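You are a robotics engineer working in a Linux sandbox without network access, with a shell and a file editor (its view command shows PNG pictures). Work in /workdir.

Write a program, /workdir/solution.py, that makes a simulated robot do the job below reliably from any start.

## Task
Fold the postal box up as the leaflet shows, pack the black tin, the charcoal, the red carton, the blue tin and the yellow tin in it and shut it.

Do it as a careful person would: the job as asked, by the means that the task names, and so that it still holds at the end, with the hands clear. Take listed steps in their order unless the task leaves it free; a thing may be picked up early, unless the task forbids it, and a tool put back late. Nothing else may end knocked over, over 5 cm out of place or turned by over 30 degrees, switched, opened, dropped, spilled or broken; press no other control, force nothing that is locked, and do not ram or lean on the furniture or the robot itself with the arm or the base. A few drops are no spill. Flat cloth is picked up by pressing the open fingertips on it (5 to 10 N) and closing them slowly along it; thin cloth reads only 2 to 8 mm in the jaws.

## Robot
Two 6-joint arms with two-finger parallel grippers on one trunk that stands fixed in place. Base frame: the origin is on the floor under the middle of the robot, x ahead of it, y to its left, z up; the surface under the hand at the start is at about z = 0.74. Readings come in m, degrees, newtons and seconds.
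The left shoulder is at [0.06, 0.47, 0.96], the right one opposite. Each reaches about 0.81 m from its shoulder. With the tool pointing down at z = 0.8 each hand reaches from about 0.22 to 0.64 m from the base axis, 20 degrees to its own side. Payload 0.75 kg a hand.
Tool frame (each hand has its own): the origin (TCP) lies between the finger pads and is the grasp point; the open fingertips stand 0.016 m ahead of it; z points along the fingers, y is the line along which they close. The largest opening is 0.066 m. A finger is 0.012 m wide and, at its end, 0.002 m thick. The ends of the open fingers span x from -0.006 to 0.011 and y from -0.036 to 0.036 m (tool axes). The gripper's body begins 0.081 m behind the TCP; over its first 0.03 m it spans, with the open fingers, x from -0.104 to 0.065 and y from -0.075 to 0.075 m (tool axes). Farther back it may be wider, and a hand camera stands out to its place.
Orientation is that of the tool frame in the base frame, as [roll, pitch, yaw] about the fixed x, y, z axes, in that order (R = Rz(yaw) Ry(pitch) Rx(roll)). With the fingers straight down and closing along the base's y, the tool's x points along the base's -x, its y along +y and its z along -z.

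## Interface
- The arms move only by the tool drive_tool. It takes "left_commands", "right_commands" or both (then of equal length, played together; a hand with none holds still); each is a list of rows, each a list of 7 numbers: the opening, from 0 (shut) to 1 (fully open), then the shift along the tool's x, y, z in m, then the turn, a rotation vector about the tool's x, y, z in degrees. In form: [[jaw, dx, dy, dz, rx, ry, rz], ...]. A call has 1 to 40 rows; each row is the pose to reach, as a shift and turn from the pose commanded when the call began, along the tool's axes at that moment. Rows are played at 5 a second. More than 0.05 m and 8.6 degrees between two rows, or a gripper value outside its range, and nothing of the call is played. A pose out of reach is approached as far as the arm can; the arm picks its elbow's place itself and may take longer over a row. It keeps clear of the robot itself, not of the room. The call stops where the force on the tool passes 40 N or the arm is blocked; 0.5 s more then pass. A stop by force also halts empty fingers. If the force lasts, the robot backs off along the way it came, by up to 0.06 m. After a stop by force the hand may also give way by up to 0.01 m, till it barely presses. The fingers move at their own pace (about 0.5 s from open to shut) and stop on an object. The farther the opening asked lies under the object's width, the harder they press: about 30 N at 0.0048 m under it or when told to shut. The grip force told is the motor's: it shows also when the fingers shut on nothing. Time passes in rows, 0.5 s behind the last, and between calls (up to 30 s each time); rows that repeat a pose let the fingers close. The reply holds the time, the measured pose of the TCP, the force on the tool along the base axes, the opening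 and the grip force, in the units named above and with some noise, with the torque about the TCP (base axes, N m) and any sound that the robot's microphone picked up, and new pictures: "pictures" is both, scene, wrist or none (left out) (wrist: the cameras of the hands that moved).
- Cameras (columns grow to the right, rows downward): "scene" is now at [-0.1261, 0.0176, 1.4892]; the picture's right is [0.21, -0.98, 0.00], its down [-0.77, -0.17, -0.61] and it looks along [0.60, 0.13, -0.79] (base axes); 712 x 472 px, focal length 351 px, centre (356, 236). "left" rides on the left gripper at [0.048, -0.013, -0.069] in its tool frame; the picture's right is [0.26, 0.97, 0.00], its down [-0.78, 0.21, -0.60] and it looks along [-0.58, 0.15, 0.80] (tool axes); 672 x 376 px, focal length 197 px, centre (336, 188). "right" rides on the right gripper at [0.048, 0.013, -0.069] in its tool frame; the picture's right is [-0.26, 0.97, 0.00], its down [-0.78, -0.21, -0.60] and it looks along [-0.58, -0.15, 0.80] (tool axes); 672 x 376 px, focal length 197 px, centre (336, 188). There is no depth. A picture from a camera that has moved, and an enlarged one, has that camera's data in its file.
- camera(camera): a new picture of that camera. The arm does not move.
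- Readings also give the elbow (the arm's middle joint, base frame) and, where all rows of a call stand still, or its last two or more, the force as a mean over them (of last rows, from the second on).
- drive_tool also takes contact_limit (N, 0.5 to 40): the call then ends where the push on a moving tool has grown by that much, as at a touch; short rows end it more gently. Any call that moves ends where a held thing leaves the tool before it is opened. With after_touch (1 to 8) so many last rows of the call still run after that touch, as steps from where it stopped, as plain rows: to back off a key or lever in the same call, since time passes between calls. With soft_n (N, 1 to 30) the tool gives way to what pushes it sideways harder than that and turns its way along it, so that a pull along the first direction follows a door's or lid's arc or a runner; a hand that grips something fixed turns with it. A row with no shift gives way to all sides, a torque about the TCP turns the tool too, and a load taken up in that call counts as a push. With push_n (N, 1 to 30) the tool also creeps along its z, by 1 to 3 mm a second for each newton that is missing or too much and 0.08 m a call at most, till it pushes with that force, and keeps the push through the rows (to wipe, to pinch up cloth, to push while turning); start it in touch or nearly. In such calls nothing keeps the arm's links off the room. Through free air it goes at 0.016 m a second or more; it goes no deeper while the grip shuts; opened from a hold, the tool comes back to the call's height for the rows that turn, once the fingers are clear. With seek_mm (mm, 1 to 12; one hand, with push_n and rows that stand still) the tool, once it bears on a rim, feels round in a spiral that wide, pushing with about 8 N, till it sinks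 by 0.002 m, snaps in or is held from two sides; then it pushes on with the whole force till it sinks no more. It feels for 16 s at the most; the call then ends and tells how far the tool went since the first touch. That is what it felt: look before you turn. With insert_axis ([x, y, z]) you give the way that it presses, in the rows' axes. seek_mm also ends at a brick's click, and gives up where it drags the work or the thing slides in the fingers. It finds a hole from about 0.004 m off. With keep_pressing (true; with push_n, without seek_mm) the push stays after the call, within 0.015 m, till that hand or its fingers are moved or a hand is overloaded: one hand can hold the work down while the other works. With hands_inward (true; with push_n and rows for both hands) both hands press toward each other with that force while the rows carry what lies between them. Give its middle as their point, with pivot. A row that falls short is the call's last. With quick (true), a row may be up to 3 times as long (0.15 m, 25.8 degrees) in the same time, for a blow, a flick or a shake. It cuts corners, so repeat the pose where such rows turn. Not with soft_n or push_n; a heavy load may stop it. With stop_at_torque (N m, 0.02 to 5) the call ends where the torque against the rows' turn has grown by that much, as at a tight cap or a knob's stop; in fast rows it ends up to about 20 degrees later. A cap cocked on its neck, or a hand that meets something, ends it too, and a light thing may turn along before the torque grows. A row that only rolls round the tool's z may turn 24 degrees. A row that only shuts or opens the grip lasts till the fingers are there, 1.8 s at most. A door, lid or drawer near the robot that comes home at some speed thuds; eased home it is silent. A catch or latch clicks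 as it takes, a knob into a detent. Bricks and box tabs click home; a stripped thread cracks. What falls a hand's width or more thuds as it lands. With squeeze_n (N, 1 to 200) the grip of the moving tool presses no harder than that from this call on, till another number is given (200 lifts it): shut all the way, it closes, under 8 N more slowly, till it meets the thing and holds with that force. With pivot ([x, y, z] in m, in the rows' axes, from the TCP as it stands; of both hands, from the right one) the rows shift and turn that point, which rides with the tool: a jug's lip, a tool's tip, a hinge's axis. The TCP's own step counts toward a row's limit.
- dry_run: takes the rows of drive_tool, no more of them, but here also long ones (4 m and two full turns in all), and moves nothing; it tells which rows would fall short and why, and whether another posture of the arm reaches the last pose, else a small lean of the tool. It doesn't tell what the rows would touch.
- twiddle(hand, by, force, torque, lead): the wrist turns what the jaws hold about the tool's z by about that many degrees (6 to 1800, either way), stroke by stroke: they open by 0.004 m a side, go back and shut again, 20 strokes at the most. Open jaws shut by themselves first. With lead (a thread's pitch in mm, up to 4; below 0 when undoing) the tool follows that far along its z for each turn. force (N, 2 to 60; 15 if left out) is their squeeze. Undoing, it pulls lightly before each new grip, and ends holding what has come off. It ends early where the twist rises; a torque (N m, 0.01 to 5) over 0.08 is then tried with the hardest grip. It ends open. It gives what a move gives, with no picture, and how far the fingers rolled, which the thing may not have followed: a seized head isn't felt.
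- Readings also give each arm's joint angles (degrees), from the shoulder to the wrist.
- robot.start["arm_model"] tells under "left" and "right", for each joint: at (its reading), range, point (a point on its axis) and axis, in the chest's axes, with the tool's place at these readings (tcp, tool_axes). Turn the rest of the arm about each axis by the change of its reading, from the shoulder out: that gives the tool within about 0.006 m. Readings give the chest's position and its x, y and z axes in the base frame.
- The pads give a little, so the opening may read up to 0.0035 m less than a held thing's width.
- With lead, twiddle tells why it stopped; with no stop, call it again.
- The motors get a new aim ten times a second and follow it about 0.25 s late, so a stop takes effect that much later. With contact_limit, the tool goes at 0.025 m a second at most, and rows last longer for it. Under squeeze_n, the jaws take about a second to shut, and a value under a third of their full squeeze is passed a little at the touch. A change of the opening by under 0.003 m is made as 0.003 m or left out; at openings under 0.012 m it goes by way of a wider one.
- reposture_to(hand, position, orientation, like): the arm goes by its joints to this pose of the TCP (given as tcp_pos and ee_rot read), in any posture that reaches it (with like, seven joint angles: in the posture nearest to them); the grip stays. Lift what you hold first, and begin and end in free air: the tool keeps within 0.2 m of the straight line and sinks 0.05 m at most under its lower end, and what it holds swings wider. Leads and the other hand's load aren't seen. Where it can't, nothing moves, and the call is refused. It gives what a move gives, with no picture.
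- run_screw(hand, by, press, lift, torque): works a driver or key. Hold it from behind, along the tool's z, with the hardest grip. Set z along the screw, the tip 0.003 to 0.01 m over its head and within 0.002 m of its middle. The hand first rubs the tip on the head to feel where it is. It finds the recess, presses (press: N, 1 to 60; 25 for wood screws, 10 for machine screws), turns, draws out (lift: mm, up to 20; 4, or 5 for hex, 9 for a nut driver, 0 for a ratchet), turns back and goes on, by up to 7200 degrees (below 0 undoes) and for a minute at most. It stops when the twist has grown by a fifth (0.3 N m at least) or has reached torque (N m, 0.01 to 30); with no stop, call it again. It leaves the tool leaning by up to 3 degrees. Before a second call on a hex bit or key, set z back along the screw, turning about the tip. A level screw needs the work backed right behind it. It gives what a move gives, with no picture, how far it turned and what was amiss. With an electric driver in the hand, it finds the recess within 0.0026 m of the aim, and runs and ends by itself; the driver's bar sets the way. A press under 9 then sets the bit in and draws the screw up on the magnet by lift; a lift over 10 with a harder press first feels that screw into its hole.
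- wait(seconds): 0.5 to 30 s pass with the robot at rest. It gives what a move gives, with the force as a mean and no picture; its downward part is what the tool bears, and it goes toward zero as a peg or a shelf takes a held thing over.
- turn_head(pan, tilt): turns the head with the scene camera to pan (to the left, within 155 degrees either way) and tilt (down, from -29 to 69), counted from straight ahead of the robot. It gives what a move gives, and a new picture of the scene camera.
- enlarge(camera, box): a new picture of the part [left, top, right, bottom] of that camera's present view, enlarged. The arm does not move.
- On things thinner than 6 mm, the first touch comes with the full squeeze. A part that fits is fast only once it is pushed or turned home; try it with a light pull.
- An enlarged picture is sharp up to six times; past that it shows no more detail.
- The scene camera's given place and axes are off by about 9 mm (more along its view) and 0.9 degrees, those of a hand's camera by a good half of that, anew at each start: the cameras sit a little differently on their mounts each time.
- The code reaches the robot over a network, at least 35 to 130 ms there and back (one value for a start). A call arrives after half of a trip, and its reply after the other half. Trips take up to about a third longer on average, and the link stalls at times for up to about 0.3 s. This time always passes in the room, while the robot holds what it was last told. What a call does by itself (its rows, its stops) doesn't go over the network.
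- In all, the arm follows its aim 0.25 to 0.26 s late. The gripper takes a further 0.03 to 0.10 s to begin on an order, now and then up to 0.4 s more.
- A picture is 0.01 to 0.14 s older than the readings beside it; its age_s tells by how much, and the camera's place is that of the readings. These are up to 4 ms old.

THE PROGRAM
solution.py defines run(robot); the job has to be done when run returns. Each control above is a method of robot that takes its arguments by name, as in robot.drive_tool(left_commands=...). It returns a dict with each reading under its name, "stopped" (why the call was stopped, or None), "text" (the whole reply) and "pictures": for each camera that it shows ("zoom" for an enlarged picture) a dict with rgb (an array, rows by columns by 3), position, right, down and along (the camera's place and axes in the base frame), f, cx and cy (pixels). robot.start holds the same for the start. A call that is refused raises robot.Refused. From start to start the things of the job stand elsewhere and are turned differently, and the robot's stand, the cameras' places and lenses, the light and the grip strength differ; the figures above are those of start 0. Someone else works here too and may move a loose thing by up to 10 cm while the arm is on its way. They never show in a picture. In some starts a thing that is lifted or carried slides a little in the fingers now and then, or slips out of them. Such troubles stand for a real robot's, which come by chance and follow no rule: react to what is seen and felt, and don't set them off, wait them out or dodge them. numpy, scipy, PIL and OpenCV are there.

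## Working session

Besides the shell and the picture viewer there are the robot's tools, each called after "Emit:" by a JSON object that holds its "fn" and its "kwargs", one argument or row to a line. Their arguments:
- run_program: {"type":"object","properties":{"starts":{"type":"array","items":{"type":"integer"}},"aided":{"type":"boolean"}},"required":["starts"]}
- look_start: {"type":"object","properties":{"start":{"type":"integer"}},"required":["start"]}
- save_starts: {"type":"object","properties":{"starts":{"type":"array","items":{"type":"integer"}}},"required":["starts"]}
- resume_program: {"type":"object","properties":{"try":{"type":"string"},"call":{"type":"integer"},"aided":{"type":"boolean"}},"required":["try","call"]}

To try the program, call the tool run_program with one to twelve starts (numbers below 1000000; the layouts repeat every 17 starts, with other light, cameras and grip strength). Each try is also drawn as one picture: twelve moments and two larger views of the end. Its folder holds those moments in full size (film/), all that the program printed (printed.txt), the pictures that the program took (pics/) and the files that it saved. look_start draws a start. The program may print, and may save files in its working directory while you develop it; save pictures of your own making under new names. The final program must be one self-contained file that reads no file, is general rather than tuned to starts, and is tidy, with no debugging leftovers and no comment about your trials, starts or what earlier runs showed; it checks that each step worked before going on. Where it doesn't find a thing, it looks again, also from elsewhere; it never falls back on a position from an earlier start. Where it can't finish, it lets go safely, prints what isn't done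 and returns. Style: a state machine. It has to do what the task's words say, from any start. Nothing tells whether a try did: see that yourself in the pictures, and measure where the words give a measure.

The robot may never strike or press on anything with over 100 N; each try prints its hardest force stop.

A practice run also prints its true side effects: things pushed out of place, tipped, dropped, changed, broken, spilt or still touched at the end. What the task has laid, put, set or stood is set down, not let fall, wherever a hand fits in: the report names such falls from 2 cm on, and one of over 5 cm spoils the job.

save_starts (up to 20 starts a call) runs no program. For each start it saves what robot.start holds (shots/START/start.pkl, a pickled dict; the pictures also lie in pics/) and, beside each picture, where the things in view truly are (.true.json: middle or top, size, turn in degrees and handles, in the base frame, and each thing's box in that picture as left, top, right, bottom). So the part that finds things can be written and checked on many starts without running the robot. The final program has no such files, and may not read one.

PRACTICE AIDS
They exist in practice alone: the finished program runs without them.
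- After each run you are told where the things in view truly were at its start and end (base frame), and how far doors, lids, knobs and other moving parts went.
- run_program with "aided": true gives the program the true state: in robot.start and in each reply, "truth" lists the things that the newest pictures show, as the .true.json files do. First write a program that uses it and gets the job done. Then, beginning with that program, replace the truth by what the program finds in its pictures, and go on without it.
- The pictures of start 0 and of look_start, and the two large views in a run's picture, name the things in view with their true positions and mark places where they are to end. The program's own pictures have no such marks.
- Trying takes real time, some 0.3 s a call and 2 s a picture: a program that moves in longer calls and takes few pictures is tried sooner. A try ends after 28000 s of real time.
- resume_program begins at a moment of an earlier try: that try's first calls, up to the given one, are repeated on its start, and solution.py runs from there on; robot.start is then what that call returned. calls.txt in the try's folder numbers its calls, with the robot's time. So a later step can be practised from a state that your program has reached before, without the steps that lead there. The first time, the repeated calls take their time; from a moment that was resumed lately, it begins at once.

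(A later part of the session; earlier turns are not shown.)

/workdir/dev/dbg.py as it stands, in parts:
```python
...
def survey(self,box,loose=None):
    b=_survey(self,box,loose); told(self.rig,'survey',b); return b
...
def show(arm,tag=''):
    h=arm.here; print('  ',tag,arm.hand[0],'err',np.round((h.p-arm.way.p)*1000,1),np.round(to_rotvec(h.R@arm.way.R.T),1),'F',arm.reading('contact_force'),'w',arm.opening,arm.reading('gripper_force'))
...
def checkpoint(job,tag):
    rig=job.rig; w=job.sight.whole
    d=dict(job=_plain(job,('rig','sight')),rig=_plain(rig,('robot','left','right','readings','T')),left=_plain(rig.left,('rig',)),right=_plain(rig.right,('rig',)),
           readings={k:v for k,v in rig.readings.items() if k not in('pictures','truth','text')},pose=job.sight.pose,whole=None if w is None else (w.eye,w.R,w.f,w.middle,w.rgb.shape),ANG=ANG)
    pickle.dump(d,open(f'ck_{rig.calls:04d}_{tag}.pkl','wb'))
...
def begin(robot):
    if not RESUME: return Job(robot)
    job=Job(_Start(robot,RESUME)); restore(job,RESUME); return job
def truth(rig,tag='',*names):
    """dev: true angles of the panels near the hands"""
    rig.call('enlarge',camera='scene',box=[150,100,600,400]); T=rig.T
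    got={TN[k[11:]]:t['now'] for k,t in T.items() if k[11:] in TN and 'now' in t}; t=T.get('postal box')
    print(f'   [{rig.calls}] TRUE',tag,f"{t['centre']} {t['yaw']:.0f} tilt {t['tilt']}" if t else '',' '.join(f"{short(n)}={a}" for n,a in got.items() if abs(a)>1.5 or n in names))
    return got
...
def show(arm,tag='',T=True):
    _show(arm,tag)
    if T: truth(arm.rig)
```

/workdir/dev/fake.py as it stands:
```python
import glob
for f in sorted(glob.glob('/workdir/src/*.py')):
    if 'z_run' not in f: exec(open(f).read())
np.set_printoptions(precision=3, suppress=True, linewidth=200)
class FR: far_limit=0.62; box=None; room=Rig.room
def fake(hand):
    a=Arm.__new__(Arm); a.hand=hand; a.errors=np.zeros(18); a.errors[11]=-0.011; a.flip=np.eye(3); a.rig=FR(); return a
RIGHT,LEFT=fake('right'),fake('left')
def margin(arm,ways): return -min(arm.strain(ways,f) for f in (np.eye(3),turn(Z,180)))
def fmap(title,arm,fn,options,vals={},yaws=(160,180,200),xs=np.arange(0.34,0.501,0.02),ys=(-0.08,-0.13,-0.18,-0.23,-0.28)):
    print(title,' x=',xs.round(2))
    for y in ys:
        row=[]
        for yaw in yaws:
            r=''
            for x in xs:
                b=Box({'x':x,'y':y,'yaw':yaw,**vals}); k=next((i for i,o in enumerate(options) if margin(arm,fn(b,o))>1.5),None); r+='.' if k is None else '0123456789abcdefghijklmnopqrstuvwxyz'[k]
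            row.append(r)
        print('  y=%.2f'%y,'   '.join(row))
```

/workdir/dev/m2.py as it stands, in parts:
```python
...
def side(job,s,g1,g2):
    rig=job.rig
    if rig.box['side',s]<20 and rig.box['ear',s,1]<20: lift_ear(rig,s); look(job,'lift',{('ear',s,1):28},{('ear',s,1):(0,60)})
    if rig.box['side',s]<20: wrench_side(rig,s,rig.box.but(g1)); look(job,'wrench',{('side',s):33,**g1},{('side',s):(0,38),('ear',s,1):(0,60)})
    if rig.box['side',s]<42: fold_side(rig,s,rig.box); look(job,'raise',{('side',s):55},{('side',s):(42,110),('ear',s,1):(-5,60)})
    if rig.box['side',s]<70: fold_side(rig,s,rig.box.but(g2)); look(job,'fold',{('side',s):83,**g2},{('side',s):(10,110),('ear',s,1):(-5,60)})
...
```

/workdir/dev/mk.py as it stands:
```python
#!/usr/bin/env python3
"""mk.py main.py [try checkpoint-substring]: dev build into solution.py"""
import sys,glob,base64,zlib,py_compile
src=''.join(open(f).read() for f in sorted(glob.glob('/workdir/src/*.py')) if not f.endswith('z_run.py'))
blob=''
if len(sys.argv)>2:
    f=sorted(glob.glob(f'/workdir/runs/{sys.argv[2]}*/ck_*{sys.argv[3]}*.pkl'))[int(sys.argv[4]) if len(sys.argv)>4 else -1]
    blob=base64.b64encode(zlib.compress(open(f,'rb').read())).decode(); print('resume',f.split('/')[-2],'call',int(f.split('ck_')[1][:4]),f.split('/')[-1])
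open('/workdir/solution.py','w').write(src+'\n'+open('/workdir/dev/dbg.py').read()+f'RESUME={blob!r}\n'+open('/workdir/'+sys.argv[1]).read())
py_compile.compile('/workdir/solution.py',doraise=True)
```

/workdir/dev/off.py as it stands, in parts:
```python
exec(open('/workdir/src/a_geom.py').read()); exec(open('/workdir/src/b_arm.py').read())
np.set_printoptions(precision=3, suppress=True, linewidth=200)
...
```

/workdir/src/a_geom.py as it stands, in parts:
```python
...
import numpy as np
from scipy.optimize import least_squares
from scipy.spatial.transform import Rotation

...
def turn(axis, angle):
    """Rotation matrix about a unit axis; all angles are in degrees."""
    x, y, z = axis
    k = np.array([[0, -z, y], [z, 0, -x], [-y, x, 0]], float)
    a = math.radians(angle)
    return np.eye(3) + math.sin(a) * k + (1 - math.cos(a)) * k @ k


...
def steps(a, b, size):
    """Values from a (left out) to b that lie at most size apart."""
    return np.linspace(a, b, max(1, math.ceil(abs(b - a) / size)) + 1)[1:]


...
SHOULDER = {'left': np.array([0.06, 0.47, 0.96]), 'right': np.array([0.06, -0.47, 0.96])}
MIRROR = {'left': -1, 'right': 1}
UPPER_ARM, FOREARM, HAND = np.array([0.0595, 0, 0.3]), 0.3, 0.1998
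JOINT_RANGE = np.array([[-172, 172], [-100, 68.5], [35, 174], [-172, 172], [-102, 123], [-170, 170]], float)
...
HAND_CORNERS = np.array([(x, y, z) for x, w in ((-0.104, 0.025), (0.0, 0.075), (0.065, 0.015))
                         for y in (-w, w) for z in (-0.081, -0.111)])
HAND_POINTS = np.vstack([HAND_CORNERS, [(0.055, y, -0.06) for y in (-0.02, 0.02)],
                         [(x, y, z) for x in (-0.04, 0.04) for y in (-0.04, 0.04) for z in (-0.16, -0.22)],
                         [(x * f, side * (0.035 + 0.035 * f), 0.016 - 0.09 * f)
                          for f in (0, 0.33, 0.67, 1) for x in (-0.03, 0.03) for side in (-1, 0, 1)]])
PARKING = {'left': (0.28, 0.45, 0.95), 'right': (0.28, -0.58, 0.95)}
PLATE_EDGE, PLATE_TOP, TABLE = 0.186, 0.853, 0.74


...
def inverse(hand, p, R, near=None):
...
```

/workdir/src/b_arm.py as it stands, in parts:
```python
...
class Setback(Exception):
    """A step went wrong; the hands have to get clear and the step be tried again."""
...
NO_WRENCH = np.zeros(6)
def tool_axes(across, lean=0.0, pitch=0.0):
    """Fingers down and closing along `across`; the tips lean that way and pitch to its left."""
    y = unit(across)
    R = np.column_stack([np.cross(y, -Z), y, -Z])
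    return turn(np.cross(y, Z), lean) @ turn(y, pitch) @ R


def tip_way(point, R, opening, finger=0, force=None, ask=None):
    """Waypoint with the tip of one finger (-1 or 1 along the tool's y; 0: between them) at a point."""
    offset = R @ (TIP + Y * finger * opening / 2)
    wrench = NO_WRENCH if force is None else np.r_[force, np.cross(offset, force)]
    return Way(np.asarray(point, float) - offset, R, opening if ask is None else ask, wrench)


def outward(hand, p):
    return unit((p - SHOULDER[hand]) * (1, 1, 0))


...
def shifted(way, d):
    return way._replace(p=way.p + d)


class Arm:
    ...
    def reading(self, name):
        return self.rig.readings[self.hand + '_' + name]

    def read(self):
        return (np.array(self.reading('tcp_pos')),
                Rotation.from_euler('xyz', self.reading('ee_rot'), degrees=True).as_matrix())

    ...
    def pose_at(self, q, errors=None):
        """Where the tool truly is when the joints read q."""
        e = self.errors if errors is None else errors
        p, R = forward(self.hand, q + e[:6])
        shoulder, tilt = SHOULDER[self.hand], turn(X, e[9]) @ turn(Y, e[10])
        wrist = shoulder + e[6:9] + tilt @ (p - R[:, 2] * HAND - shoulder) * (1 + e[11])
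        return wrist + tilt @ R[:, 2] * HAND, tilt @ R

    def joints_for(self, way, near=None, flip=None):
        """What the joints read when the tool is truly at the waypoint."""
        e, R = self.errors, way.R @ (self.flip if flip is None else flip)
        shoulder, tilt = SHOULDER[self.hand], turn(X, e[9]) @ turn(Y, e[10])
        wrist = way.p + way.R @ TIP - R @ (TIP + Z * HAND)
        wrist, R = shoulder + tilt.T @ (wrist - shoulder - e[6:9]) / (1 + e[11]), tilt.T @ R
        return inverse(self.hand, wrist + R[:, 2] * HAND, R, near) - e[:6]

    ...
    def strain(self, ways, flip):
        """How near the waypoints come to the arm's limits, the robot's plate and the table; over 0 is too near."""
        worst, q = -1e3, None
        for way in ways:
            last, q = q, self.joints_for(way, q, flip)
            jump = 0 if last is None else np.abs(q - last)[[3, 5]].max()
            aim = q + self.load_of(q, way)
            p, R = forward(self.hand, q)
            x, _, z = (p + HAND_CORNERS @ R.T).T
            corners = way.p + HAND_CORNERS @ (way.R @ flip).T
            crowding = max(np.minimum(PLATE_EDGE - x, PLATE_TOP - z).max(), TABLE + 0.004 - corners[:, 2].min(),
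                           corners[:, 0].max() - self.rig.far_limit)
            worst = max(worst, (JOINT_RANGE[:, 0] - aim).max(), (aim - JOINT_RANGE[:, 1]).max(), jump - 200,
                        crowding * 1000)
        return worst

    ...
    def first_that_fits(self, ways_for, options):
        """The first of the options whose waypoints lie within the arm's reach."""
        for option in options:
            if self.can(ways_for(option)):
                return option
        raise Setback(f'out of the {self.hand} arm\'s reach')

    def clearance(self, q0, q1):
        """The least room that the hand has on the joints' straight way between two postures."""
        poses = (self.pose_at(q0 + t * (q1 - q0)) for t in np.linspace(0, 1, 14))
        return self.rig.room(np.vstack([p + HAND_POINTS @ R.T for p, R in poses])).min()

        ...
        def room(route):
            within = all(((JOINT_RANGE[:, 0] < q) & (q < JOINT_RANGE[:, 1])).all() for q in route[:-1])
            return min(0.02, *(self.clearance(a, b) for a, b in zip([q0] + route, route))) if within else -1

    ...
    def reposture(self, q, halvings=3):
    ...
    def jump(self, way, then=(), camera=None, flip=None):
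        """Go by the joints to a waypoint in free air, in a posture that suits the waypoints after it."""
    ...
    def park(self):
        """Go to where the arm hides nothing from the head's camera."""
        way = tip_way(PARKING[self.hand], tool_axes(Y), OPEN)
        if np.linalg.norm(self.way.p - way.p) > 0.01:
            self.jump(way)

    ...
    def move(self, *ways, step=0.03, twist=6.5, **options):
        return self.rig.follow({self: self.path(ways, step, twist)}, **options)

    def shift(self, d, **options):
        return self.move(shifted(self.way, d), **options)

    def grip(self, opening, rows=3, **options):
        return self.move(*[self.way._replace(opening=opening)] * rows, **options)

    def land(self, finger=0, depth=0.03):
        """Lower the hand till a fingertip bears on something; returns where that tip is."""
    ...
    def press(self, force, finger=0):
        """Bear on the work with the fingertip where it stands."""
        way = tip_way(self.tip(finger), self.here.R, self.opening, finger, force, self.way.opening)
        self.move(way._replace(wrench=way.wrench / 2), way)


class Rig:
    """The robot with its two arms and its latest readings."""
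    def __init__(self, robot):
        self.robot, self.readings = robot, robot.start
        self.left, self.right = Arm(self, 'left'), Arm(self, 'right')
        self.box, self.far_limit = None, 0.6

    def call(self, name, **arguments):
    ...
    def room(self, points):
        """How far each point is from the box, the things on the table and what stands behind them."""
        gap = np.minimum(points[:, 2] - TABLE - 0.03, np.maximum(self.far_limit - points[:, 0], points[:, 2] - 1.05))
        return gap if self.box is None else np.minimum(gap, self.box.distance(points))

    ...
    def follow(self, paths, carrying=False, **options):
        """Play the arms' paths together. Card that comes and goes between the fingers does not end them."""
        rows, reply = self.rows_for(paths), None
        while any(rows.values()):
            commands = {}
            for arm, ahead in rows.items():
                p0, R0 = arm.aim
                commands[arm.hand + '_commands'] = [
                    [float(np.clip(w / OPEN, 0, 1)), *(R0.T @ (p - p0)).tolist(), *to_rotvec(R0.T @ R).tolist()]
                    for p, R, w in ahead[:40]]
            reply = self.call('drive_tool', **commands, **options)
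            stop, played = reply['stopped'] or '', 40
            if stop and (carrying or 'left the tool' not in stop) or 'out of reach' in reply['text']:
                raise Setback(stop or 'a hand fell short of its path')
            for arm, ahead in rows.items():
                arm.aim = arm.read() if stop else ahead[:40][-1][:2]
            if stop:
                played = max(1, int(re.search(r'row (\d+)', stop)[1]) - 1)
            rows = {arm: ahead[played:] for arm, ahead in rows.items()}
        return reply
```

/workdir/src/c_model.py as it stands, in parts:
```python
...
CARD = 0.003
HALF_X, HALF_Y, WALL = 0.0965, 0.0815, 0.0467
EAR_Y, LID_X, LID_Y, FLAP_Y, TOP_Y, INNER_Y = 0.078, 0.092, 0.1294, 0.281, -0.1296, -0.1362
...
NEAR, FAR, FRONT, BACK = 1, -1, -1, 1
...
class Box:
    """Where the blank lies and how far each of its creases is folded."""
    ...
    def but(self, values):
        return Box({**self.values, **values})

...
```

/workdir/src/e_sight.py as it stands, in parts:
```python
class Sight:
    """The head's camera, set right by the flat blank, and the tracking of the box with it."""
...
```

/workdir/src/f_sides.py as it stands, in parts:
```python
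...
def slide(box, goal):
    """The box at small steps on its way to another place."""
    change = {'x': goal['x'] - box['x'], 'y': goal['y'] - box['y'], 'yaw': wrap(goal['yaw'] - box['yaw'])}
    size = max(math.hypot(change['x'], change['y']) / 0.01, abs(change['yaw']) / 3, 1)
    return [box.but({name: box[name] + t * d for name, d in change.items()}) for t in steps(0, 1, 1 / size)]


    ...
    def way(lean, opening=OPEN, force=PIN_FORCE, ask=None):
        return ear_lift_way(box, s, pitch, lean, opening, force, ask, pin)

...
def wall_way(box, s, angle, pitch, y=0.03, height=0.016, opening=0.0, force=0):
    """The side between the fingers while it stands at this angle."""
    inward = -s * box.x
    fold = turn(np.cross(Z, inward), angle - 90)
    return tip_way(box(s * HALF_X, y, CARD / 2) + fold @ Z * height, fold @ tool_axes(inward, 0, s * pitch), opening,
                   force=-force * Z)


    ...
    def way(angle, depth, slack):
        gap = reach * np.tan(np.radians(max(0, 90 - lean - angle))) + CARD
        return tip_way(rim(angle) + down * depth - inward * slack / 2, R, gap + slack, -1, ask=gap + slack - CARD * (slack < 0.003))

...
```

```bash
cd /workdir; python3 - <<'E'
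s=open('/workdir/src/b_arm.py').read()
s=s.replace('''            for arm, ahead in rows.items():
                arm.aim = arm.read() if stop else ahead[:40][-1][:2]
            if stop:
                played = max(1, int(re.search(r'row (\\d+)', stop)[1]) - 1)
''','''            if stop:
                played = int(re.search(r'row (\\d+)', stop)[1])
            for arm, ahead in rows.items():
                arm.aim = ahead[:played][-1][:2]
                if stop:
                    arm.reposture(inverse(arm.hand, *arm.aim, arm.joints), 0)
''')
s=s.replace('''    def clearance(self, q0, q1):''','''    def body(self, q):
        """Points on the hand and the forearm."""
        p, R = self.pose_at(q)
        m = MIRROR[self.hand]
        elbow = SHOULDER[self.hand] + turn(Z, m * q[0]) @ turn(Y, q[1]) @ UPPER_ARM
        return np.vstack([p + HAND_POINTS @ R.T, np.linspace(p - HAND * R[:, 2], elbow, 8)])

    def apart(self, q, other_q=None):
        """How far this arm is from the other one."""
        other = self.rig.left if self is self.rig.right else self.rig.right
        return cdist(self.body(q), other.body(other.joints if other_q is None else other_q)).min()

    def clearance(self, q0, q1):''')
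s=s.replace('''        poses = (self.pose_at(q0 + t * (q1 - q0)) for t in np.linspace(0, 1, 14))
        return self.rig.room(np.vstack([p + HAND_POINTS @ R.T for p, R in poses])).min()''','''        postures = np.linspace(q0, q1, 14)
        return min(self.rig.room(np.vstack([self.body(q) for q in postures])).min(),
                   min(self.apart(q) for q in postures) - APART)''')
open('/workdir/src/b_arm.py','w').write(s)
s=open('/workdir/src/a_geom.py').read()
s=s.replace("from scipy.optimize import least_squares\n","from scipy.spatial.distance import cdist\n")
s=s.replace("PLATE_EDGE, PLATE_TOP, TABLE = 0.186, 0.853, 0.74","PLATE_EDGE, PLATE_TOP, TABLE = 0.186, 0.853, 0.74\nAPART = 0.04")
open('/workdir/src/a_geom.py','w').write(s)
E
grep -n "least_squares" src/*.py
cat > src/g_ears.py <<'E'


# ----------------------------------------------------------------- the ears
# The left hand holds the blank down while the right one pinches an ear and twists it in.

def anchor_ways(box, s, lean, force=12):
    """The shut fingers on the flat inner wall, toward side s."""
    spot = box(s * 0.062, -0.16, CARD)
    R = tool_axes(outward('left', spot), lean)
    return [tip_way(spot + 0.07 * Z, R, 0), tip_way(spot + 0.009 * Z, R, 0), tip_way(spot, R, 0, force=-force * Z)]


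ANCHOR_LEANS = 30, 35, 25, 40


def anchor(rig, s):
    arm, box = rig.left, rig.box
    lean = arm.first_that_fits(lambda a: anchor_ways(box, s, a), ANCHOR_LEANS)
    top, low, down = anchor_ways(box, s, lean)
    arm.jump(top, [low, down], camera=-s * box.x)
    arm.move(top, top, low, step=0.02)
    arm.land()
    arm.press(down.wrench[:3])


def lift_anchor(rig):
    rig.left.move(rig.left.way._replace(wrench=NO_WRENCH))
    rig.left.shift(0.08 * Z)


def ear_way(box, s, t, angle, tilt, side=87, opening=0.0, rise=0.0):
    """An ear between the fingers while it is turned in by this angle; the hand tilts toward its shoulder."""
    upright = turn(np.cross(Z, -s * box.x), side - 90)
    twist = turn(upright @ Z, s * t * angle) @ upright
    hinge = box(s * HALF_X, t * EAR_Y, CARD / 2)
    R = turn(np.cross(outward('right', hinge), Z), tilt) @ twist @ tool_axes(-s * box.x)
    return tip_way(hinge + twist @ (t * 0.03 * box.y + 0.027 * Z) - rise * R[:, 2], R, opening)


def ear_ways(box, s, t, tilt):
    start = box['ear', s, t]
    return ([ear_way(box, s, t, start, tilt, box['side', s], 0.03, rise) for rise in (0.05, 0)]
            + [ear_way(box, s, t, a, tilt) for a in steps(start, EAR_TWIST, 36)])


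EAR_TILTS = 0, 4, 8, 12, 16
EAR_TWIST = 142


def fold_ear(rig, s, t):
    arm, box = rig.right, rig.box
    tilt = arm.first_that_fits(lambda a: ear_ways(box, s, t, a), EAR_TILTS)
    top, low, *rest = ear_ways(box, s, t, tilt)
    print('tilt', tilt, [[round(arm.apart(arm.joints_for(w, None, f)), 3) for w in (low, *rest)] for f in (np.eye(3), turn(Z, 180))], [round(arm.strain([top, low, *rest], f)) for f in (np.eye(3), turn(Z, 180))])
    arm.jump(top, [low, *rest])
    arm.move(top, low, low, low, step=0.02)
    arm.grip(0, 4)
    show(arm, 'ear pinched')
    if arm.opening < 0.0008:
        raise Setback('the fingers missed the ear')
    arm.move(*[ear_way(box, s, t, a, tilt) for a in steps(box['ear', s, t], EAR_TWIST, 6)])
    rig.call('wait', seconds=6)
    show(arm, 'twisted')
    arm.move(*[ear_way(box, s, t, a, tilt) for a in steps(EAR_TWIST, 86, 6)])
    arm.grip(0.02)
    arm.shift(0.06 * Z)
E
python3 - <<'E'
s=open('/workdir/src/b_arm.py').read()
s=s.replace('''            worst = max(worst, (JOINT_RANGE[:, 0] - aim).max()''','''            if self.rig.shared:
                crowding = max(crowding, APART - self.apart(q))
            worst = max(worst, (JOINT_RANGE[:, 0] - aim).max()''')
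s=s.replace("self.box, self.far_limit = None, 0.6","self.box, self.far_limit, self.shared = None, 0.6, False")
open('/workdir/src/b_arm.py','w').write(s)
s=open('/workdir/dev/fake.py').read()
s=s.replace("box=None;","box=None; shared=False;")
open('/workdir/dev/fake.py','w').write(s)
E
cat > dev/m4.py <<'E'
class Job:
    def __init__(self,robot): self.rig=Rig(robot); self.sight=Sight(self.rig); self.n=0
def look(job,tag,exp={},loose={}):
    truth(job.rig,tag); job.rig.right.park(); job.sight.survey(job.rig.box.but(exp),loose); job.n+=1; checkpoint(job,tag)
def run(robot):
    job=begin(robot); rig,sight=job.rig,job.sight; rig.far_limit=0.63; rig.shared=True
    anchor(rig,1); show(rig.left,'anchor')
    for s,t in ((1,1),(-1,1),(-1,-1)):
        fold_ear(rig,s,t); look(job,'ear',{('ear',s,t):84},{('ear',s,t):(0,110)})
    lift_anchor(rig); anchor(rig,-1); s,t=1,-1
    fold_ear(rig,s,t); lift_anchor(rig); rig.left.park(); look(job,'ears',{('ear',s,t):84},{('ear',s,t):(0,110)})
E
dev/mk.py dev/m4.py 050_start3 fold
```

```text
resume 050_start3 call 192 ck_0192_fold.pkl
```

Emit:
{"fn": "resume_program", "kwargs": {
  "try": "050_start3",
  "call": 192,
  "aided": true
}}

```text
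start 3: the program crashed; ended at 351 s after 39 calls; force stops 0; side effects: post box inner is still touched; post box left front ear is still touched; picture: runs/051_start3/film.png
truly, at the start (base frame, m): postal box middle [0.441, -0.193, 0.742], turned -150.0 degrees; black tin middle [0.546, 0.134, 0.758], turned -84.0 degrees; postal box inside top [0.442, -0.195, 0.743], turned -150.0 degrees; charcoal middle [0.471, 0.135, 0.758], turned -91.0 degrees; red carton middle [0.406, 0.135, 0.757], turned -98.0 degrees; blue tin middle [0.342, 0.172, 0.758], turned -91.0 degrees; yellow tin middle [0.311, 0.103, 0.758], turned -91.0 degrees; postal box right front ear middle [0.283, -0.162, 0.742], turned to -0.0 degrees (shut 90.0, open 0.0); postal box front wall middle [0.387, -0.102, 0.742], turned to -0.0 degrees (shut 90.0, open 0.0); postal box wall top middle [0.373, -0.079, 0.742], turned to 0.0 degrees (shut 90.0, open 0.0); postal box inner wall middle [0.36, -0.055, 0.742], turned to 0.0 degrees (shut 90.0, open 0.0); order board middle [0.426, 0.135, 0.744], turned -91.0 degrees; postal box right side middle [0.337, -0.255, 0.742], turned to -0.0 degrees (shut 90.0, open 0.0); postal box left front ear middle [0.49, -0.04, 0.742], turned to -0.0 degrees (shut 90.0, open 0.0); top rail middle [0.35, 0.35, 0.746], turned -90.0 degrees; picture ledge middle [0.505, 0.272, 0.748], turned 0.0 degrees
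truly, at the end (base frame, m): postal box middle [0.416, -0.153, 0.748], turned -179.0 degrees; black tin middle [0.546, 0.134, 0.758], turned -84.0 degrees; postal box inside top [0.416, -0.155, 0.749], turned -179.0 degrees; charcoal middle [0.471, 0.135, 0.758], turned -91.0 degrees; red carton middle [0.406, 0.135, 0.757], turned -98.0 degrees; blue tin middle [0.342, 0.172, 0.758], turned -91.0 degrees; yellow tin middle [0.311, 0.103, 0.758], turned -91.0 degrees; postal box left front ear middle [0.489, -0.093, 0.775], turned to 130.2 degrees (shut 90.0, open 0.0); postal box left side middle [0.513, -0.152, 0.774], turned to 87.4 degrees (shut 90.0, open 0.0); postal box inner wall middle [0.413, 0.006, 0.744], turned to 3.2 degrees (shut 90.0, open 0.0); postal box right front ear middle [0.313, -0.048, 0.77], turned to -0.8 degrees (shut 90.0, open 0.0); postal box wall top middle [0.413, -0.021, 0.744], turned to 2.2 degrees (shut 90.0, open 0.0); postal box front wall middle [0.414, -0.048, 0.746], turned to -6.1 degrees (shut 90.0, open 0.0); postal box left back ear middle [0.488, -0.234, 0.774], turned to 83.1 degrees (shut 90.0, open 0.0); order board middle [0.426, 0.135, 0.744], turned -91.0 degrees; postal box right side middle [0.316, -0.156, 0.769], turned to 82.0 degrees (shut 90.0, open 0.0)
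truly, parts that move: postal box right front ear turns from 90 (shut) to 0 (open) degrees: -0 at the start, -0.8 to -0 on the way, -0.8 at the end; postal box front wall turns from 90 (shut) to 0 (open) degrees: -0 at the start, -6.1 to 1.1 on the way, -6.1 at the end; postal box wall top turns from 90 (shut) to 0 (open) degrees: 0 at the start, -0.4 to 2.2 on the way, 2.2 at the end; postal box inner wall turns from 90 (shut) to 0 (open) degrees: 0 at the start, 0 to 3.2 on the way, 3.2 at the end; postal box right side turns from 90 (shut) to 0 (open) degrees: -0 at the start, -0 to 87.8 on the way, 82 at the end; postal box left front ear turns from 90 (shut) to 0 (open) degrees: -0 at the start, -14.6 to 130.3 on the way, 130.2 at the end; postal box lid flap turns from 90 (shut) to 0 (open) degrees: 0.3 at the start, 0.3 to 0.3 on the way, 0.3 at the end; postal box left side turns from 90 (shut) to 0 (open) degrees: 32.4 at the start, 32.4 to 143.1 on the way, 87.4 at the end
rNb=143.0 sideN=87.8
   [210] TRUE ear [0.413, -0.154, 0.742] 180 tilt 0 earNb=83.8 sideN=82.2
[212] survey t=313.6 true [0.413, -0.154] 180, est [ 0.412 -0.156] -179.7, sideN=82.2/85, earNb=83.8/84, sideF=84.0/82
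tilt 0 [[np.float64(0.203), np.float64(0.214), np.float64(0.203), np.float64(0.187), np.float64(0.188), np.float64(0.182)], [np.float64(0.245), np.float64(0.217), np.float64(0.203), np.float64(0.185), np.float64(0.152), np.float64(0.138)]] [-16, 129]
   ear pinched r err [-1.1  0.5 -0.4] [0.  0.3 0.1] F [7.4, 3.0, -4.6] w 0.0018 33.7
   [216] TRUE  [0.413, -0.154, 0.742] 180 tilt 0 earFb=-4.7 sideF=81.7
   twisted r err [-1.4  1.6 -0.4] [ 0.1  0.3 -0.1] F [-8.8, -4.6, 3.5] w 0.0018 32.8
   [219] TRUE  [0.413, -0.154, 0.742] 180 tilt 0 earFb=142.1 sideF=86.5 earNb=83.8
   [223] TRUE ear [0.413, -0.154, 0.742] -180 tilt 0 earFb=83.3 sideF=84.3 earNb=83.8
[225] survey t=338.3 true [0.413, -0.154] -180, est [ 0.412 -0.155] -179.5, earFb=/80
tilt 16 [[np.float64(0.068), np.float64(0.018), np.float64(0.026), np.float64(0.063), np.float64(0.084)], [np.float64(0.071), np.float64(0.061), np.float64(0.067), np.float64(0.065), np.float64(0.084)]] [122, -4]
   ear pinched r err [-4.2  3.3  1.3] [-0.   0.7 -0.2] F [7.5, 8.9, -3.7] w 0.0018 32.5
   [230] TRUE  [0.416, -0.153, 0.745] -179 tilt 0 inner=2.0 front=-3.1 sideF=92.1 sideN=82.2 earFb=83.2
   TEXT stopped in row 25 (right hand): the arm was blocked; the commanded pose is now the measured one
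Traceback (most recent call last):
  File "solution.py", line 1198, in run
    fold_ear(rig,s,t); look(job,'ear',{('ear',s,t):84},{('ear',s,t):(0,110)})
    ~~~~~~~~^^^^^^^^^
  File "solution.py", line 1121, in fold_ear
    arm.move(*[ear_way(box, s, t, a, tilt) for a in steps(box['ear', s, t], EAR_TWIST, 6)])
    ~~~~~~~~^^^^^^^^^^^^^^^^^^^^^^^^^^^^^^^^^^^^^^^^^^^^^^^^^^^^^^^^^^^^^^^^^^^^^^^^^^^^^^^
  File "solution.py", line 359, in move
    return self.rig.follow({self: self.path(ways, step, twist)}, **options)
           ~~~~~~~~~~~~~~~^^^^^^^^^^^^^^^^^^^^^^^^^^^^^^^^^^^^^^^^^^^^^^^^^
  File "solution.py", line 437, in follow
    raise Setback(stop or 'a hand fell short of its path')
<run_path>.Setback: stopped in row 25 (right hand): the arm was blocked; the commanded pose is now the measured one
```

```bash
cd /workdir; ls runs/051_start3/film/ | tail -3; tail -4 runs/051_start3/calls.txt; python3 - <<'E'
from PIL import Image
im=Image.open('/workdir/runs/051_start3/film.png'); print(im.size); im.crop((0,600,1280,1000)).save('/tmp/a.png')
E
```

```text
09_325s.png
10_342s.png
11_351s.png
228 344.0 s drive_tool
229 345.4 s drive_tool
230 345.4 s enlarge
231 351.2 s drive_tool
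(1280, 1000)
```

View /tmp/a.png

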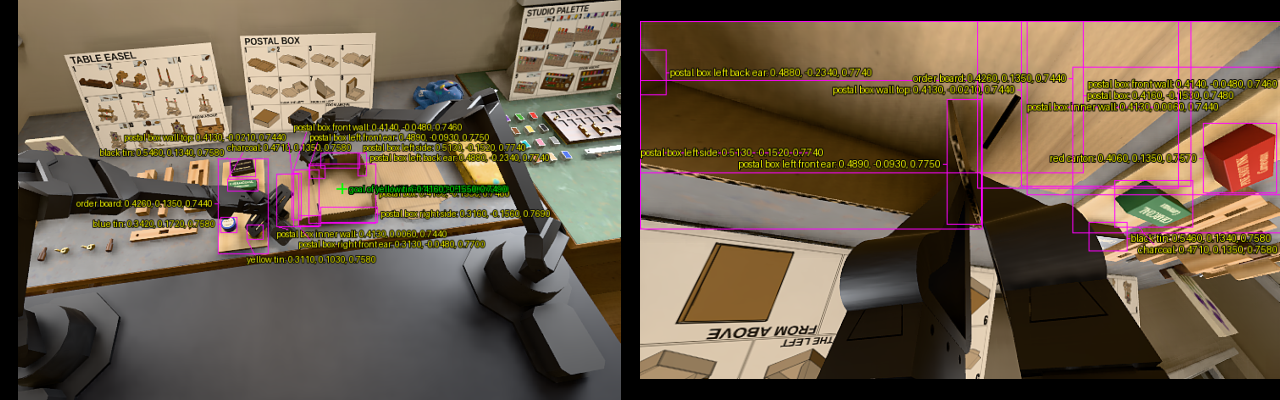

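```bash
cd /workdir; cat > dev/load.py <<'E'
exec(open('/workdir/dev/fake.py').read())
import pickle
def load(run,tag,i=-1):
    d=pickle.load(open(sorted(glob.glob(f'/workdir/runs/{run}*/ck_*{tag}*.pkl'))[i],'rb'))
    class R0: start=d['readings']
    rig=Rig(R0()); rig.left.errors,rig.right.errors=d['left']['errors'],d['right']['errors']; rig.left.flip,rig.right.flip=d['left']['flip'],d['right']['flip']
    rig.box=Box(d['rig']['box'][1]); rig.far_limit=d['rig']['far_limit']; rig.shared=d['rig'].get('shared',False); return rig,d
E
python3 - <<'E'
exec(open('/workdir/dev/load.py').read())
rig,d=load('051','ear'); arm=rig.right; box=rig.box; print(arm.errors)
for tilt in (0,8,12,16):
  for f in (np.eye(3),turn(Z,180)):
    ws=ear_ways(box,-1,-1,tilt); print(tilt,arm.strain(ws,f))
    if tilt in (8,16) and f[0,0]<0:
      for w in ws: q=arm.joints_for(w,None,f); print('   ',q.round(0),round(arm.apart(q),3), (w.p+HAND_CORNERS@(w.R@f).T)[:,0].max().round(3))
E
python3 -c "
import pickle;d=pickle.load(open('/workdir/shots/3/start.pkl','rb'));print([j['range'] for j in d['arm_model']['right']['joints']] if 'joints' in d['arm_model']['right'] else d['arm_model']['right'])"; grep -n "leaflet\|instruct" -i /workdir/shots/3/pics/*true.json | head -3 | cut -c1-300
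```

```text
[ 0.187  0.06  -0.357  0.522 -1.11   3.177 -0.001  0.001 -0.005  0.053 -0.007 -0.012  0.284 -0.173  0.143  0.01  -0.003 -0.011]
0 122.5286328605763
0 23.425333773646642
8 122.31354542505153
8 23.425333773646642
    [ 40.  72.  12.   5.  97. 127.] 0.091 0.593
    [ 41.  76.  12.   5.  92. 127.] 0.071 0.591
    [43. 62. 41.  1. 73. 93.] 0.065 0.567
    [43. 56. 51.  1. 68. 57.] 0.066 0.58
    [41. 53. 57.  2. 65. 20.] 0.066 0.58
    [ 40.  53.  58.   2.  65. -17.] 0.085 0.567
12 122.13270340535144
12 13.135490986767909
16 121.88469822016145
16 -4.181009054538762
    [ 40.  56.  42.   5.  73. 125.] 0.09 0.577
    [ 41.  63.  39.   5.  70. 125.] 0.071 0.58
    [43. 53. 58.  1. 56. 93.] 0.061 0.557
    [43. 49. 66.  1. 53. 57.] 0.067 0.569
    [41. 47. 70.  2. 50. 20.] 0.065 0.569
    [ 40.  47.  71.   3.  50. -18.] 0.084 0.555
{'at': [51.58, 15.23, 0.0, 80.58, -0.02, 84.91, 51.39], 'range': [[-175.0, 175.0], [-104.0, 70.0], [0.0, 0.0], [2.0, 178.0], [-175.0, 175.0], [-105.0, 126.0], [-175.0, 175.0]], 'point': [[0.06, -0.47, -0.048], [0.06, -0.47, 0.0], [0.06, -0.47, 0.0], [0.1447, -0.3633, 0.2738], [0.2683, -0.2074, 0.2536], [0.3301, -0.1294, 0.2435], [0.3293, -0.1305, 0.1388]], 'axis': [[0.0, 0.0, 1.0], [-0.7835, 0.6214, 0.0], [0.0, 0.0, 0.0], [-0.7835, 0.6214, 0.0], [0.6182, 0.7795, -0.1011], [-0.7835, 0.6214, -0.0003], [-0.0075, -0.0099, -0.9999]], 'slides': [False, False, False, False, False, False, False], 'tcp': [0.3287, -0.1314, 0.0438], 'tool_axes': [[-1.0, -0.0026, 0.0067], [-0.0026, 0.9999, -0.0099], [-0.0067, -0.0099, -0.9999]]}
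```

```bash
cd /workdir; cat > dev/m5.py <<'E'
class Job:
    def __init__(self,robot): self.rig=Rig(robot); self.sight=Sight(self.rig); self.n=0
def run(robot):
    job=begin(robot); rig,sight=job.rig,job.sight; arm,box=rig.right,rig.box; s,t,tilt=-1,-1,16
    top,low,*rest=ear_ways(box,s,t,tilt)
    for rise in (0.035,):
        arm.jump(top,[low,*rest]); arm.move(ear_way(box,s,t,0,tilt,rise=rise)); show(arm,'start',False)
        try: arm.move(*[ear_way(box,s,t,a,tilt,rise=rise) for a in steps(0,142,6)])
        except Setback as e: print(e)
        show(arm,'end',False); print('lead',(arm.aim[0]-arm.read()[0])*1000, inverse('right',*arm.aim,arm.joints)-arm.joints)
    arm.jump(top,[low,*rest]); arm.move(top,low,low,low,step=0.02); arm.grip(0,4)
    for a in (40,80,110,125,135,142):
        try: arm.move(*[ear_way(box,s,t,b,tilt) for b in steps(getattr(job,'a',0),a,6)]); job.a=a
        except Setback as e: print(e); break
        show(arm,a); print('lead',(arm.aim[0]-arm.read()[0])*1000, inverse('right',*arm.aim,arm.joints)-arm.joints, arm.reading('wrist_torque'))
E
dev/mk.py dev/m5.py 051_start3 ear
```

```text
resume 051_start3 call 225 ck_0225_ear.pkl
```

Emit:
{"fn": "resume_program", "kwargs": {
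  "try": "051_start3",
  "call": 225,
  "aided": true
}}

```text
start 3: the program ran to its end; ended at 363 s after 18 calls; force stops 0; side effects: post box inner is still touched; post box left front ear is still touched; picture: runs/052_start3/film.png
truly, at the start (base frame, m): postal box middle [0.441, -0.193, 0.742], turned -150.0 degrees; black tin middle [0.546, 0.134, 0.758], turned -84.0 degrees; postal box inside top [0.442, -0.195, 0.743], turned -150.0 degrees; charcoal middle [0.471, 0.135, 0.758], turned -91.0 degrees; red carton middle [0.406, 0.135, 0.757], turned -98.0 degrees; blue tin middle [0.342, 0.172, 0.758], turned -91.0 degrees; yellow tin middle [0.311, 0.103, 0.758], turned -91.0 degrees; postal box right front ear middle [0.283, -0.162, 0.742], turned to -0.0 degrees (shut 90.0, open 0.0); postal box front wall middle [0.387, -0.102, 0.742], turned to -0.0 degrees (shut 90.0, open 0.0); postal box wall top middle [0.373, -0.079, 0.742], turned to 0.0 degrees (shut 90.0, open 0.0); postal box inner wall middle [0.36, -0.055, 0.742], turned to 0.0 degrees (shut 90.0, open 0.0); order board middle [0.426, 0.135, 0.744], turned -91.0 degrees; postal box right side middle [0.337, -0.255, 0.742], turned to -0.0 degrees (shut 90.0, open 0.0); postal box left front ear middle [0.49, -0.04, 0.742], turned to -0.0 degrees (shut 90.0, open 0.0); top rail middle [0.35, 0.35, 0.746], turned -90.0 degrees; picture ledge middle [0.505, 0.272, 0.748], turned 0.0 degrees
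truly, at the end (base frame, m): postal box middle [0.416, -0.154, 0.746], turned -177.0 degrees; black tin middle [0.546, 0.134, 0.758], turned -84.0 degrees; postal box inside top [0.416, -0.156, 0.747], turned -177.0 degrees; charcoal middle [0.471, 0.135, 0.758], turned -91.0 degrees; red carton middle [0.406, 0.135, 0.757], turned -98.0 degrees; blue tin middle [0.342, 0.172, 0.758], turned -91.0 degrees; yellow tin middle [0.311, 0.103, 0.758], turned -91.0 degrees; postal box left front ear middle [0.485, -0.089, 0.773], turned to 124.8 degrees (shut 90.0, open 0.0); postal box inner wall middle [0.407, 0.006, 0.743], turned to 2.6 degrees (shut 90.0, open 0.0); postal box left side middle [0.512, -0.149, 0.772], turned to 89.5 degrees (shut 90.0, open 0.0); postal box right front ear middle [0.309, -0.053, 0.77], turned to -0.8 degrees (shut 90.0, open 0.0); postal box wall top middle [0.408, -0.021, 0.743], turned to 1.8 degrees (shut 90.0, open 0.0); postal box front wall middle [0.41, -0.048, 0.745], turned to -5.8 degrees (shut 90.0, open 0.0); postal box left back ear middle [0.49, -0.232, 0.769], turned to 83.1 degrees (shut 90.0, open 0.0); order board middle [0.426, 0.135, 0.744], turned -91.0 degrees; postal box right side middle [0.316, -0.161, 0.768], turned to 82.0 degrees (shut 90.0, open 0.0)
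truly, parts that move: postal box right front ear turns from 90 (shut) to 0 (open) degrees: -0 at the start, -0.8 to -0 on the way, -0.8 at the end; postal box front wall turns from 90 (shut) to 0 (open) degrees: -0 at the start, -10 to 1 on the way, -5.8 at the end; postal box wall top turns from 90 (shut) to 0 (open) degrees: 0 at the start, -0.4 to 2.3 on the way, 1.8 at the end; postal box inner wall turns from 90 (shut) to 0 (open) degrees: 0 at the start, 0 to 4.8 on the way, 2.6 at the end; postal box right side turns from 90 (shut) to 0 (open) degrees: -0 at the start, -0 to 87.8 on the way, 82 at the end; postal box left front ear turns from 90 (shut) to 0 (open) degrees: -0 at the start, -1.2 to 124.8 on the way, 124.8 at the end; postal box lid flap turns from 90 (shut) to 0 (open) degrees: 0.3 at the start, 0.3 to 0.3 on the way, 0.3 at the end; postal box left side turns from 90 (shut) to 0 (open) degrees: 84.2 at the start, 81.7 to 92.3 on the way, 89.5 at the end
   start r err [ 0.9  0.8 -0. ] [0.  0.2 0.1] F [14.8, 13.3, -1.9] w 0.0 26.2
   end r err [-0.7  1.5  0.5] [ 0.2 -0.1 -0.2] F [-0.1, 0.5, -1.1] w 0.0 26.3
lead [ 7.4724  3.3896 20.9218] [-0.2684 -1.6842 -0.7794  0.1861  0.0403 -0.5351]
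   40 r err [-1.1  2.5 -2. ] [ 0.2  0.4 -0.7] F [13.6, 12.8, -4.6] w 0.004 33.0
   [234] TRUE  [0.414, -0.154, 0.745] -180 tilt 2 earFf=38.9 sideF=92.3 sideN=82.1 earFb=83.2
lead [ 7.2669  4.1203 33.062 ] [-0.0678 -3.4619  0.6394 -0.4291 -0.5507 -1.0448] [0.04, 0.58, -0.08]
   80 r err [-1.1  1.5 -0.9] [ 0.3  0.2 -0.7] F [14.7, 12.1, -4.4] w 0.0036 32.1
   [236] TRUE  [0.414, -0.154, 0.743] -180 tilt 1 earFf=79.2 front=-2.4 sideF=92.2 earFb=83.2 sideN=82.1
lead [ 7.8965  4.1486 30.334 ] [-0.2211 -2.9513 -0.0579 -0.0059 -0.043  -0.8603] [-0.42, 0.69, -0.09]
   110 r err [-2.9  8.7  3. ] [ 1.6  0.5 -2.8] F [12.1, 17.3, -5.3] w 0.0058 32.9
   [238] TRUE  [0.414, -0.154, 0.745] -180 tilt 2 earFf=94.0 inner=3.9 top=1.9 sideF=92.1 front=-8.0 earFb=83.2 sideN=82.1
lead [ 9.6785 -3.1483 25.6337] [-0.7004 -2.8127  0.451  -0.6517 -0.0017 -3.2554] [-0.49, 0.39, -0.83]
   125 r err [-6.7 14.9  6.1] [ 2.5  0.9 -4.2] F [11.8, 22.3, -2.3] w 0.0097 33.1
   [240] TRUE  [0.413, -0.155, 0.747] 180 tilt 3 earFf=94.0 inner=4.8 top=2.3 sideF=92.1 front=-10.0 earFb=83.3 sideN=82.1
lead [13.3815 -9.4782 22.0627] [-1.2571 -2.4703  0.4279 -1.2675  0.1352 -5.0252] [-0.81, 0.78, -1.27]
   135 r err [-10.9  16.2   5.5] [ 2.6  2.1 -6.8] F [-6.5, 8.9, 5.4] w 0.0126 32.9
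   [242] TRUE  [0.411, -0.158, 0.746] 180 tilt 3 earFf=94.1 inner=3.4 top=2.0 sideF=92.1 front=-9.4 earFb=83.3 sideN=82.1
lead [ 11.7346 -15.9005  -1.7199] [-1.5632  0.0491  0.1707 -1.5759  0.122  -7.9459] [-0.67, 0.7, -1.87]
   TEXT stopped in row 2 (right hand): the arm was blocked; the commanded pose is now the measured one
stopped in row 2 (right hand): the arm was blocked; the commanded pose is now the measured one
```

```bash
cd /workdir
python3 - <<'E'
s=open('/workdir/src/g_ears.py').read()
a=s.index("def ear_way(")
s=s[:a]+'''def ear_way(box, s, t, angle, pitch, side=85, opening=0.0, rise=0.0):
    """An ear between the fingers while it is turned in by this angle.

    The side is kept leaning out a little, or else a front ear's corner would catch in the floor's slot.
    """
    upright = turn(np.cross(Z, -s * box.x), side - 90)
    twist = turn(upright @ Z, s * t * angle) @ upright
    R = twist @ tool_axes(-s * box.x, 0, -s * t * pitch)
    spot = box(s * HALF_X, t * EAR_Y, CARD / 2) + twist @ (t * 0.031 * box.y + 0.027 * Z)
    return tip_way(spot - rise * R[:, 2], R, opening)


def ear_ways(box, s, t, pitch):
    start = box['ear', s, t]
    return ([ear_way(box, s, t, start, pitch, min(85, box['side', s]), 0.03, rise) for rise in (0.05, 0)]
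            + [ear_way(box, s, t, a, pitch) for a in steps(start, EAR_TWIST, 36)])


EAR_PITCHES = 0, 7, -7, 14
EAR_TWIST = 142


def fold_ear(rig, s, t):
    arm, box = rig.right, rig.box
    pitch = arm.first_that_fits(lambda a: ear_ways(box, s, t, a), EAR_PITCHES)
    top, low, *rest = ear_ways(box, s, t, pitch)
    arm.jump(top, [low, *rest])
    arm.move(top, low, low, low, step=0.02)
    arm.grip(0, 4)
    if arm.opening < 0.0008:
        raise Setback('the fingers missed the ear')
    arm.move(*[ear_way(box, s, t, a, pitch) for a in steps(box['ear', s, t], EAR_TWIST, 6)])
    rig.call('wait', seconds=6)
    show(arm, 'twisted')
    arm.move(*[ear_way(box, s, t, a, pitch) for a in steps(EAR_TWIST, 86, 6)])
    arm.grip(0.02)
    arm.shift(0.06 * Z)
'''
open('/workdir/src/g_ears.py','w').write(s)
s=open('/workdir/src/f_sides.py').read()
s+='''

def hold_way(box, s, y, pitch, opening=0.0, rise=0.0, force=0):
    """A standing side between the fingers."""
    way = wall_way(box, s, box['side', s], pitch, y, 0.018, opening, force)
    return shifted(way, -rise * way.R[:, 2])


def take_side(arm, box, s, y, pitch, then=(), camera=None):
    top, low = (hold_way(box, s, y, pitch, 0.03, rise) for rise in (0.065, 0))
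    arm.jump(top, [low, *then], camera)
    arm.move(top, low, low, low, step=0.02)
    arm.grip(0, 4)
    if arm.opening < 0.0008:
        raise Setback('the fingers missed the side')


def leave_side(arm):
    arm.move(arm.way._replace(wrench=NO_WRENCH))
    arm.grip(0.024)
    arm.shift(-0.07 * arm.way.R[:, 2])


def carry(rig, goal):
    """Slide the box to another place by a standing side."""
    arm, box = rig.right, rig.box
    options = [(s, y, pitch) for s in (NEAR, FAR) if box['side', s] > 70 for y in (0.03, -0.03) for pitch in (0, 15, 30)]
    grasp = arm.first_that_fits(lambda a: [hold_way(b, *a, rise=h) for b in (box, goal) for h in (0, 0.065)], options)
    take_side(arm, box, *grasp, [hold_way(goal, *grasp)])
    arm.move(*[hold_way(b, *grasp) for b in slide(box, goal)])
    leave_side(arm)
'''
open('/workdir/src/f_sides.py','w').write(s)
E
cat > dev/m4.py <<'E'
class Job:
    def __init__(self,robot): self.rig=Rig(robot); self.sight=Sight(self.rig); self.n=0
def look(job,tag,exp={},loose={}):
    truth(job.rig,tag); job.rig.right.park(); job.sight.survey(job.rig.box.but(exp),loose); job.n+=1; checkpoint(job,tag)
def P(x,y,yaw): return {'x':x,'y':y,'yaw':yaw}
def run(robot):
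    job=begin(robot); rig,sight=job.rig,job.sight; rig.far_limit=0.63; rig.shared=True
    lift_anchor(rig); rig.left.park(); g=P(0.37,-0.19,180); carry(rig,rig.box.but(g)); look(job,'carry',g)
    for s,t in ((-1,-1),(1,-1)):
        anchor(rig,-s); fold_ear(rig,s,t); truth(rig); rig.right.park(); lift_anchor(rig); rig.left.park(); look(job,'ear',{('ear',s,t):84},{('ear',s,t):(0,110)})
E
python3 - <<'E'
exec(open('/workdir/dev/load.py').read())
b=Box({'x':.37,'y':-.19,'yaw':180})
for s in (1,-1):
  for t in (1,-1):
    w=ear_way(b,s,t,0,10); print(s,t,(-w.R[:,2])@b.R, 'wall pitch',(-wall_way(b,s,90,20).R[:,2])@b.R)
E
dev/mk.py dev/m4.py 051_start3 ear
```

```text
1 1 [ 0.086 -0.174  0.981] wall pitch [0.    0.342 0.94 ]
1 -1 [0.086 0.174 0.981] wall pitch [0.    0.342 0.94 ]
-1 1 [-0.086 -0.174  0.981] wall pitch [0.    0.342 0.94 ]
-1 -1 [-0.086  0.174  0.981] wall pitch [0.    0.342 0.94 ]
resume 051_start3 call 225 ck_0225_ear.pkl
```

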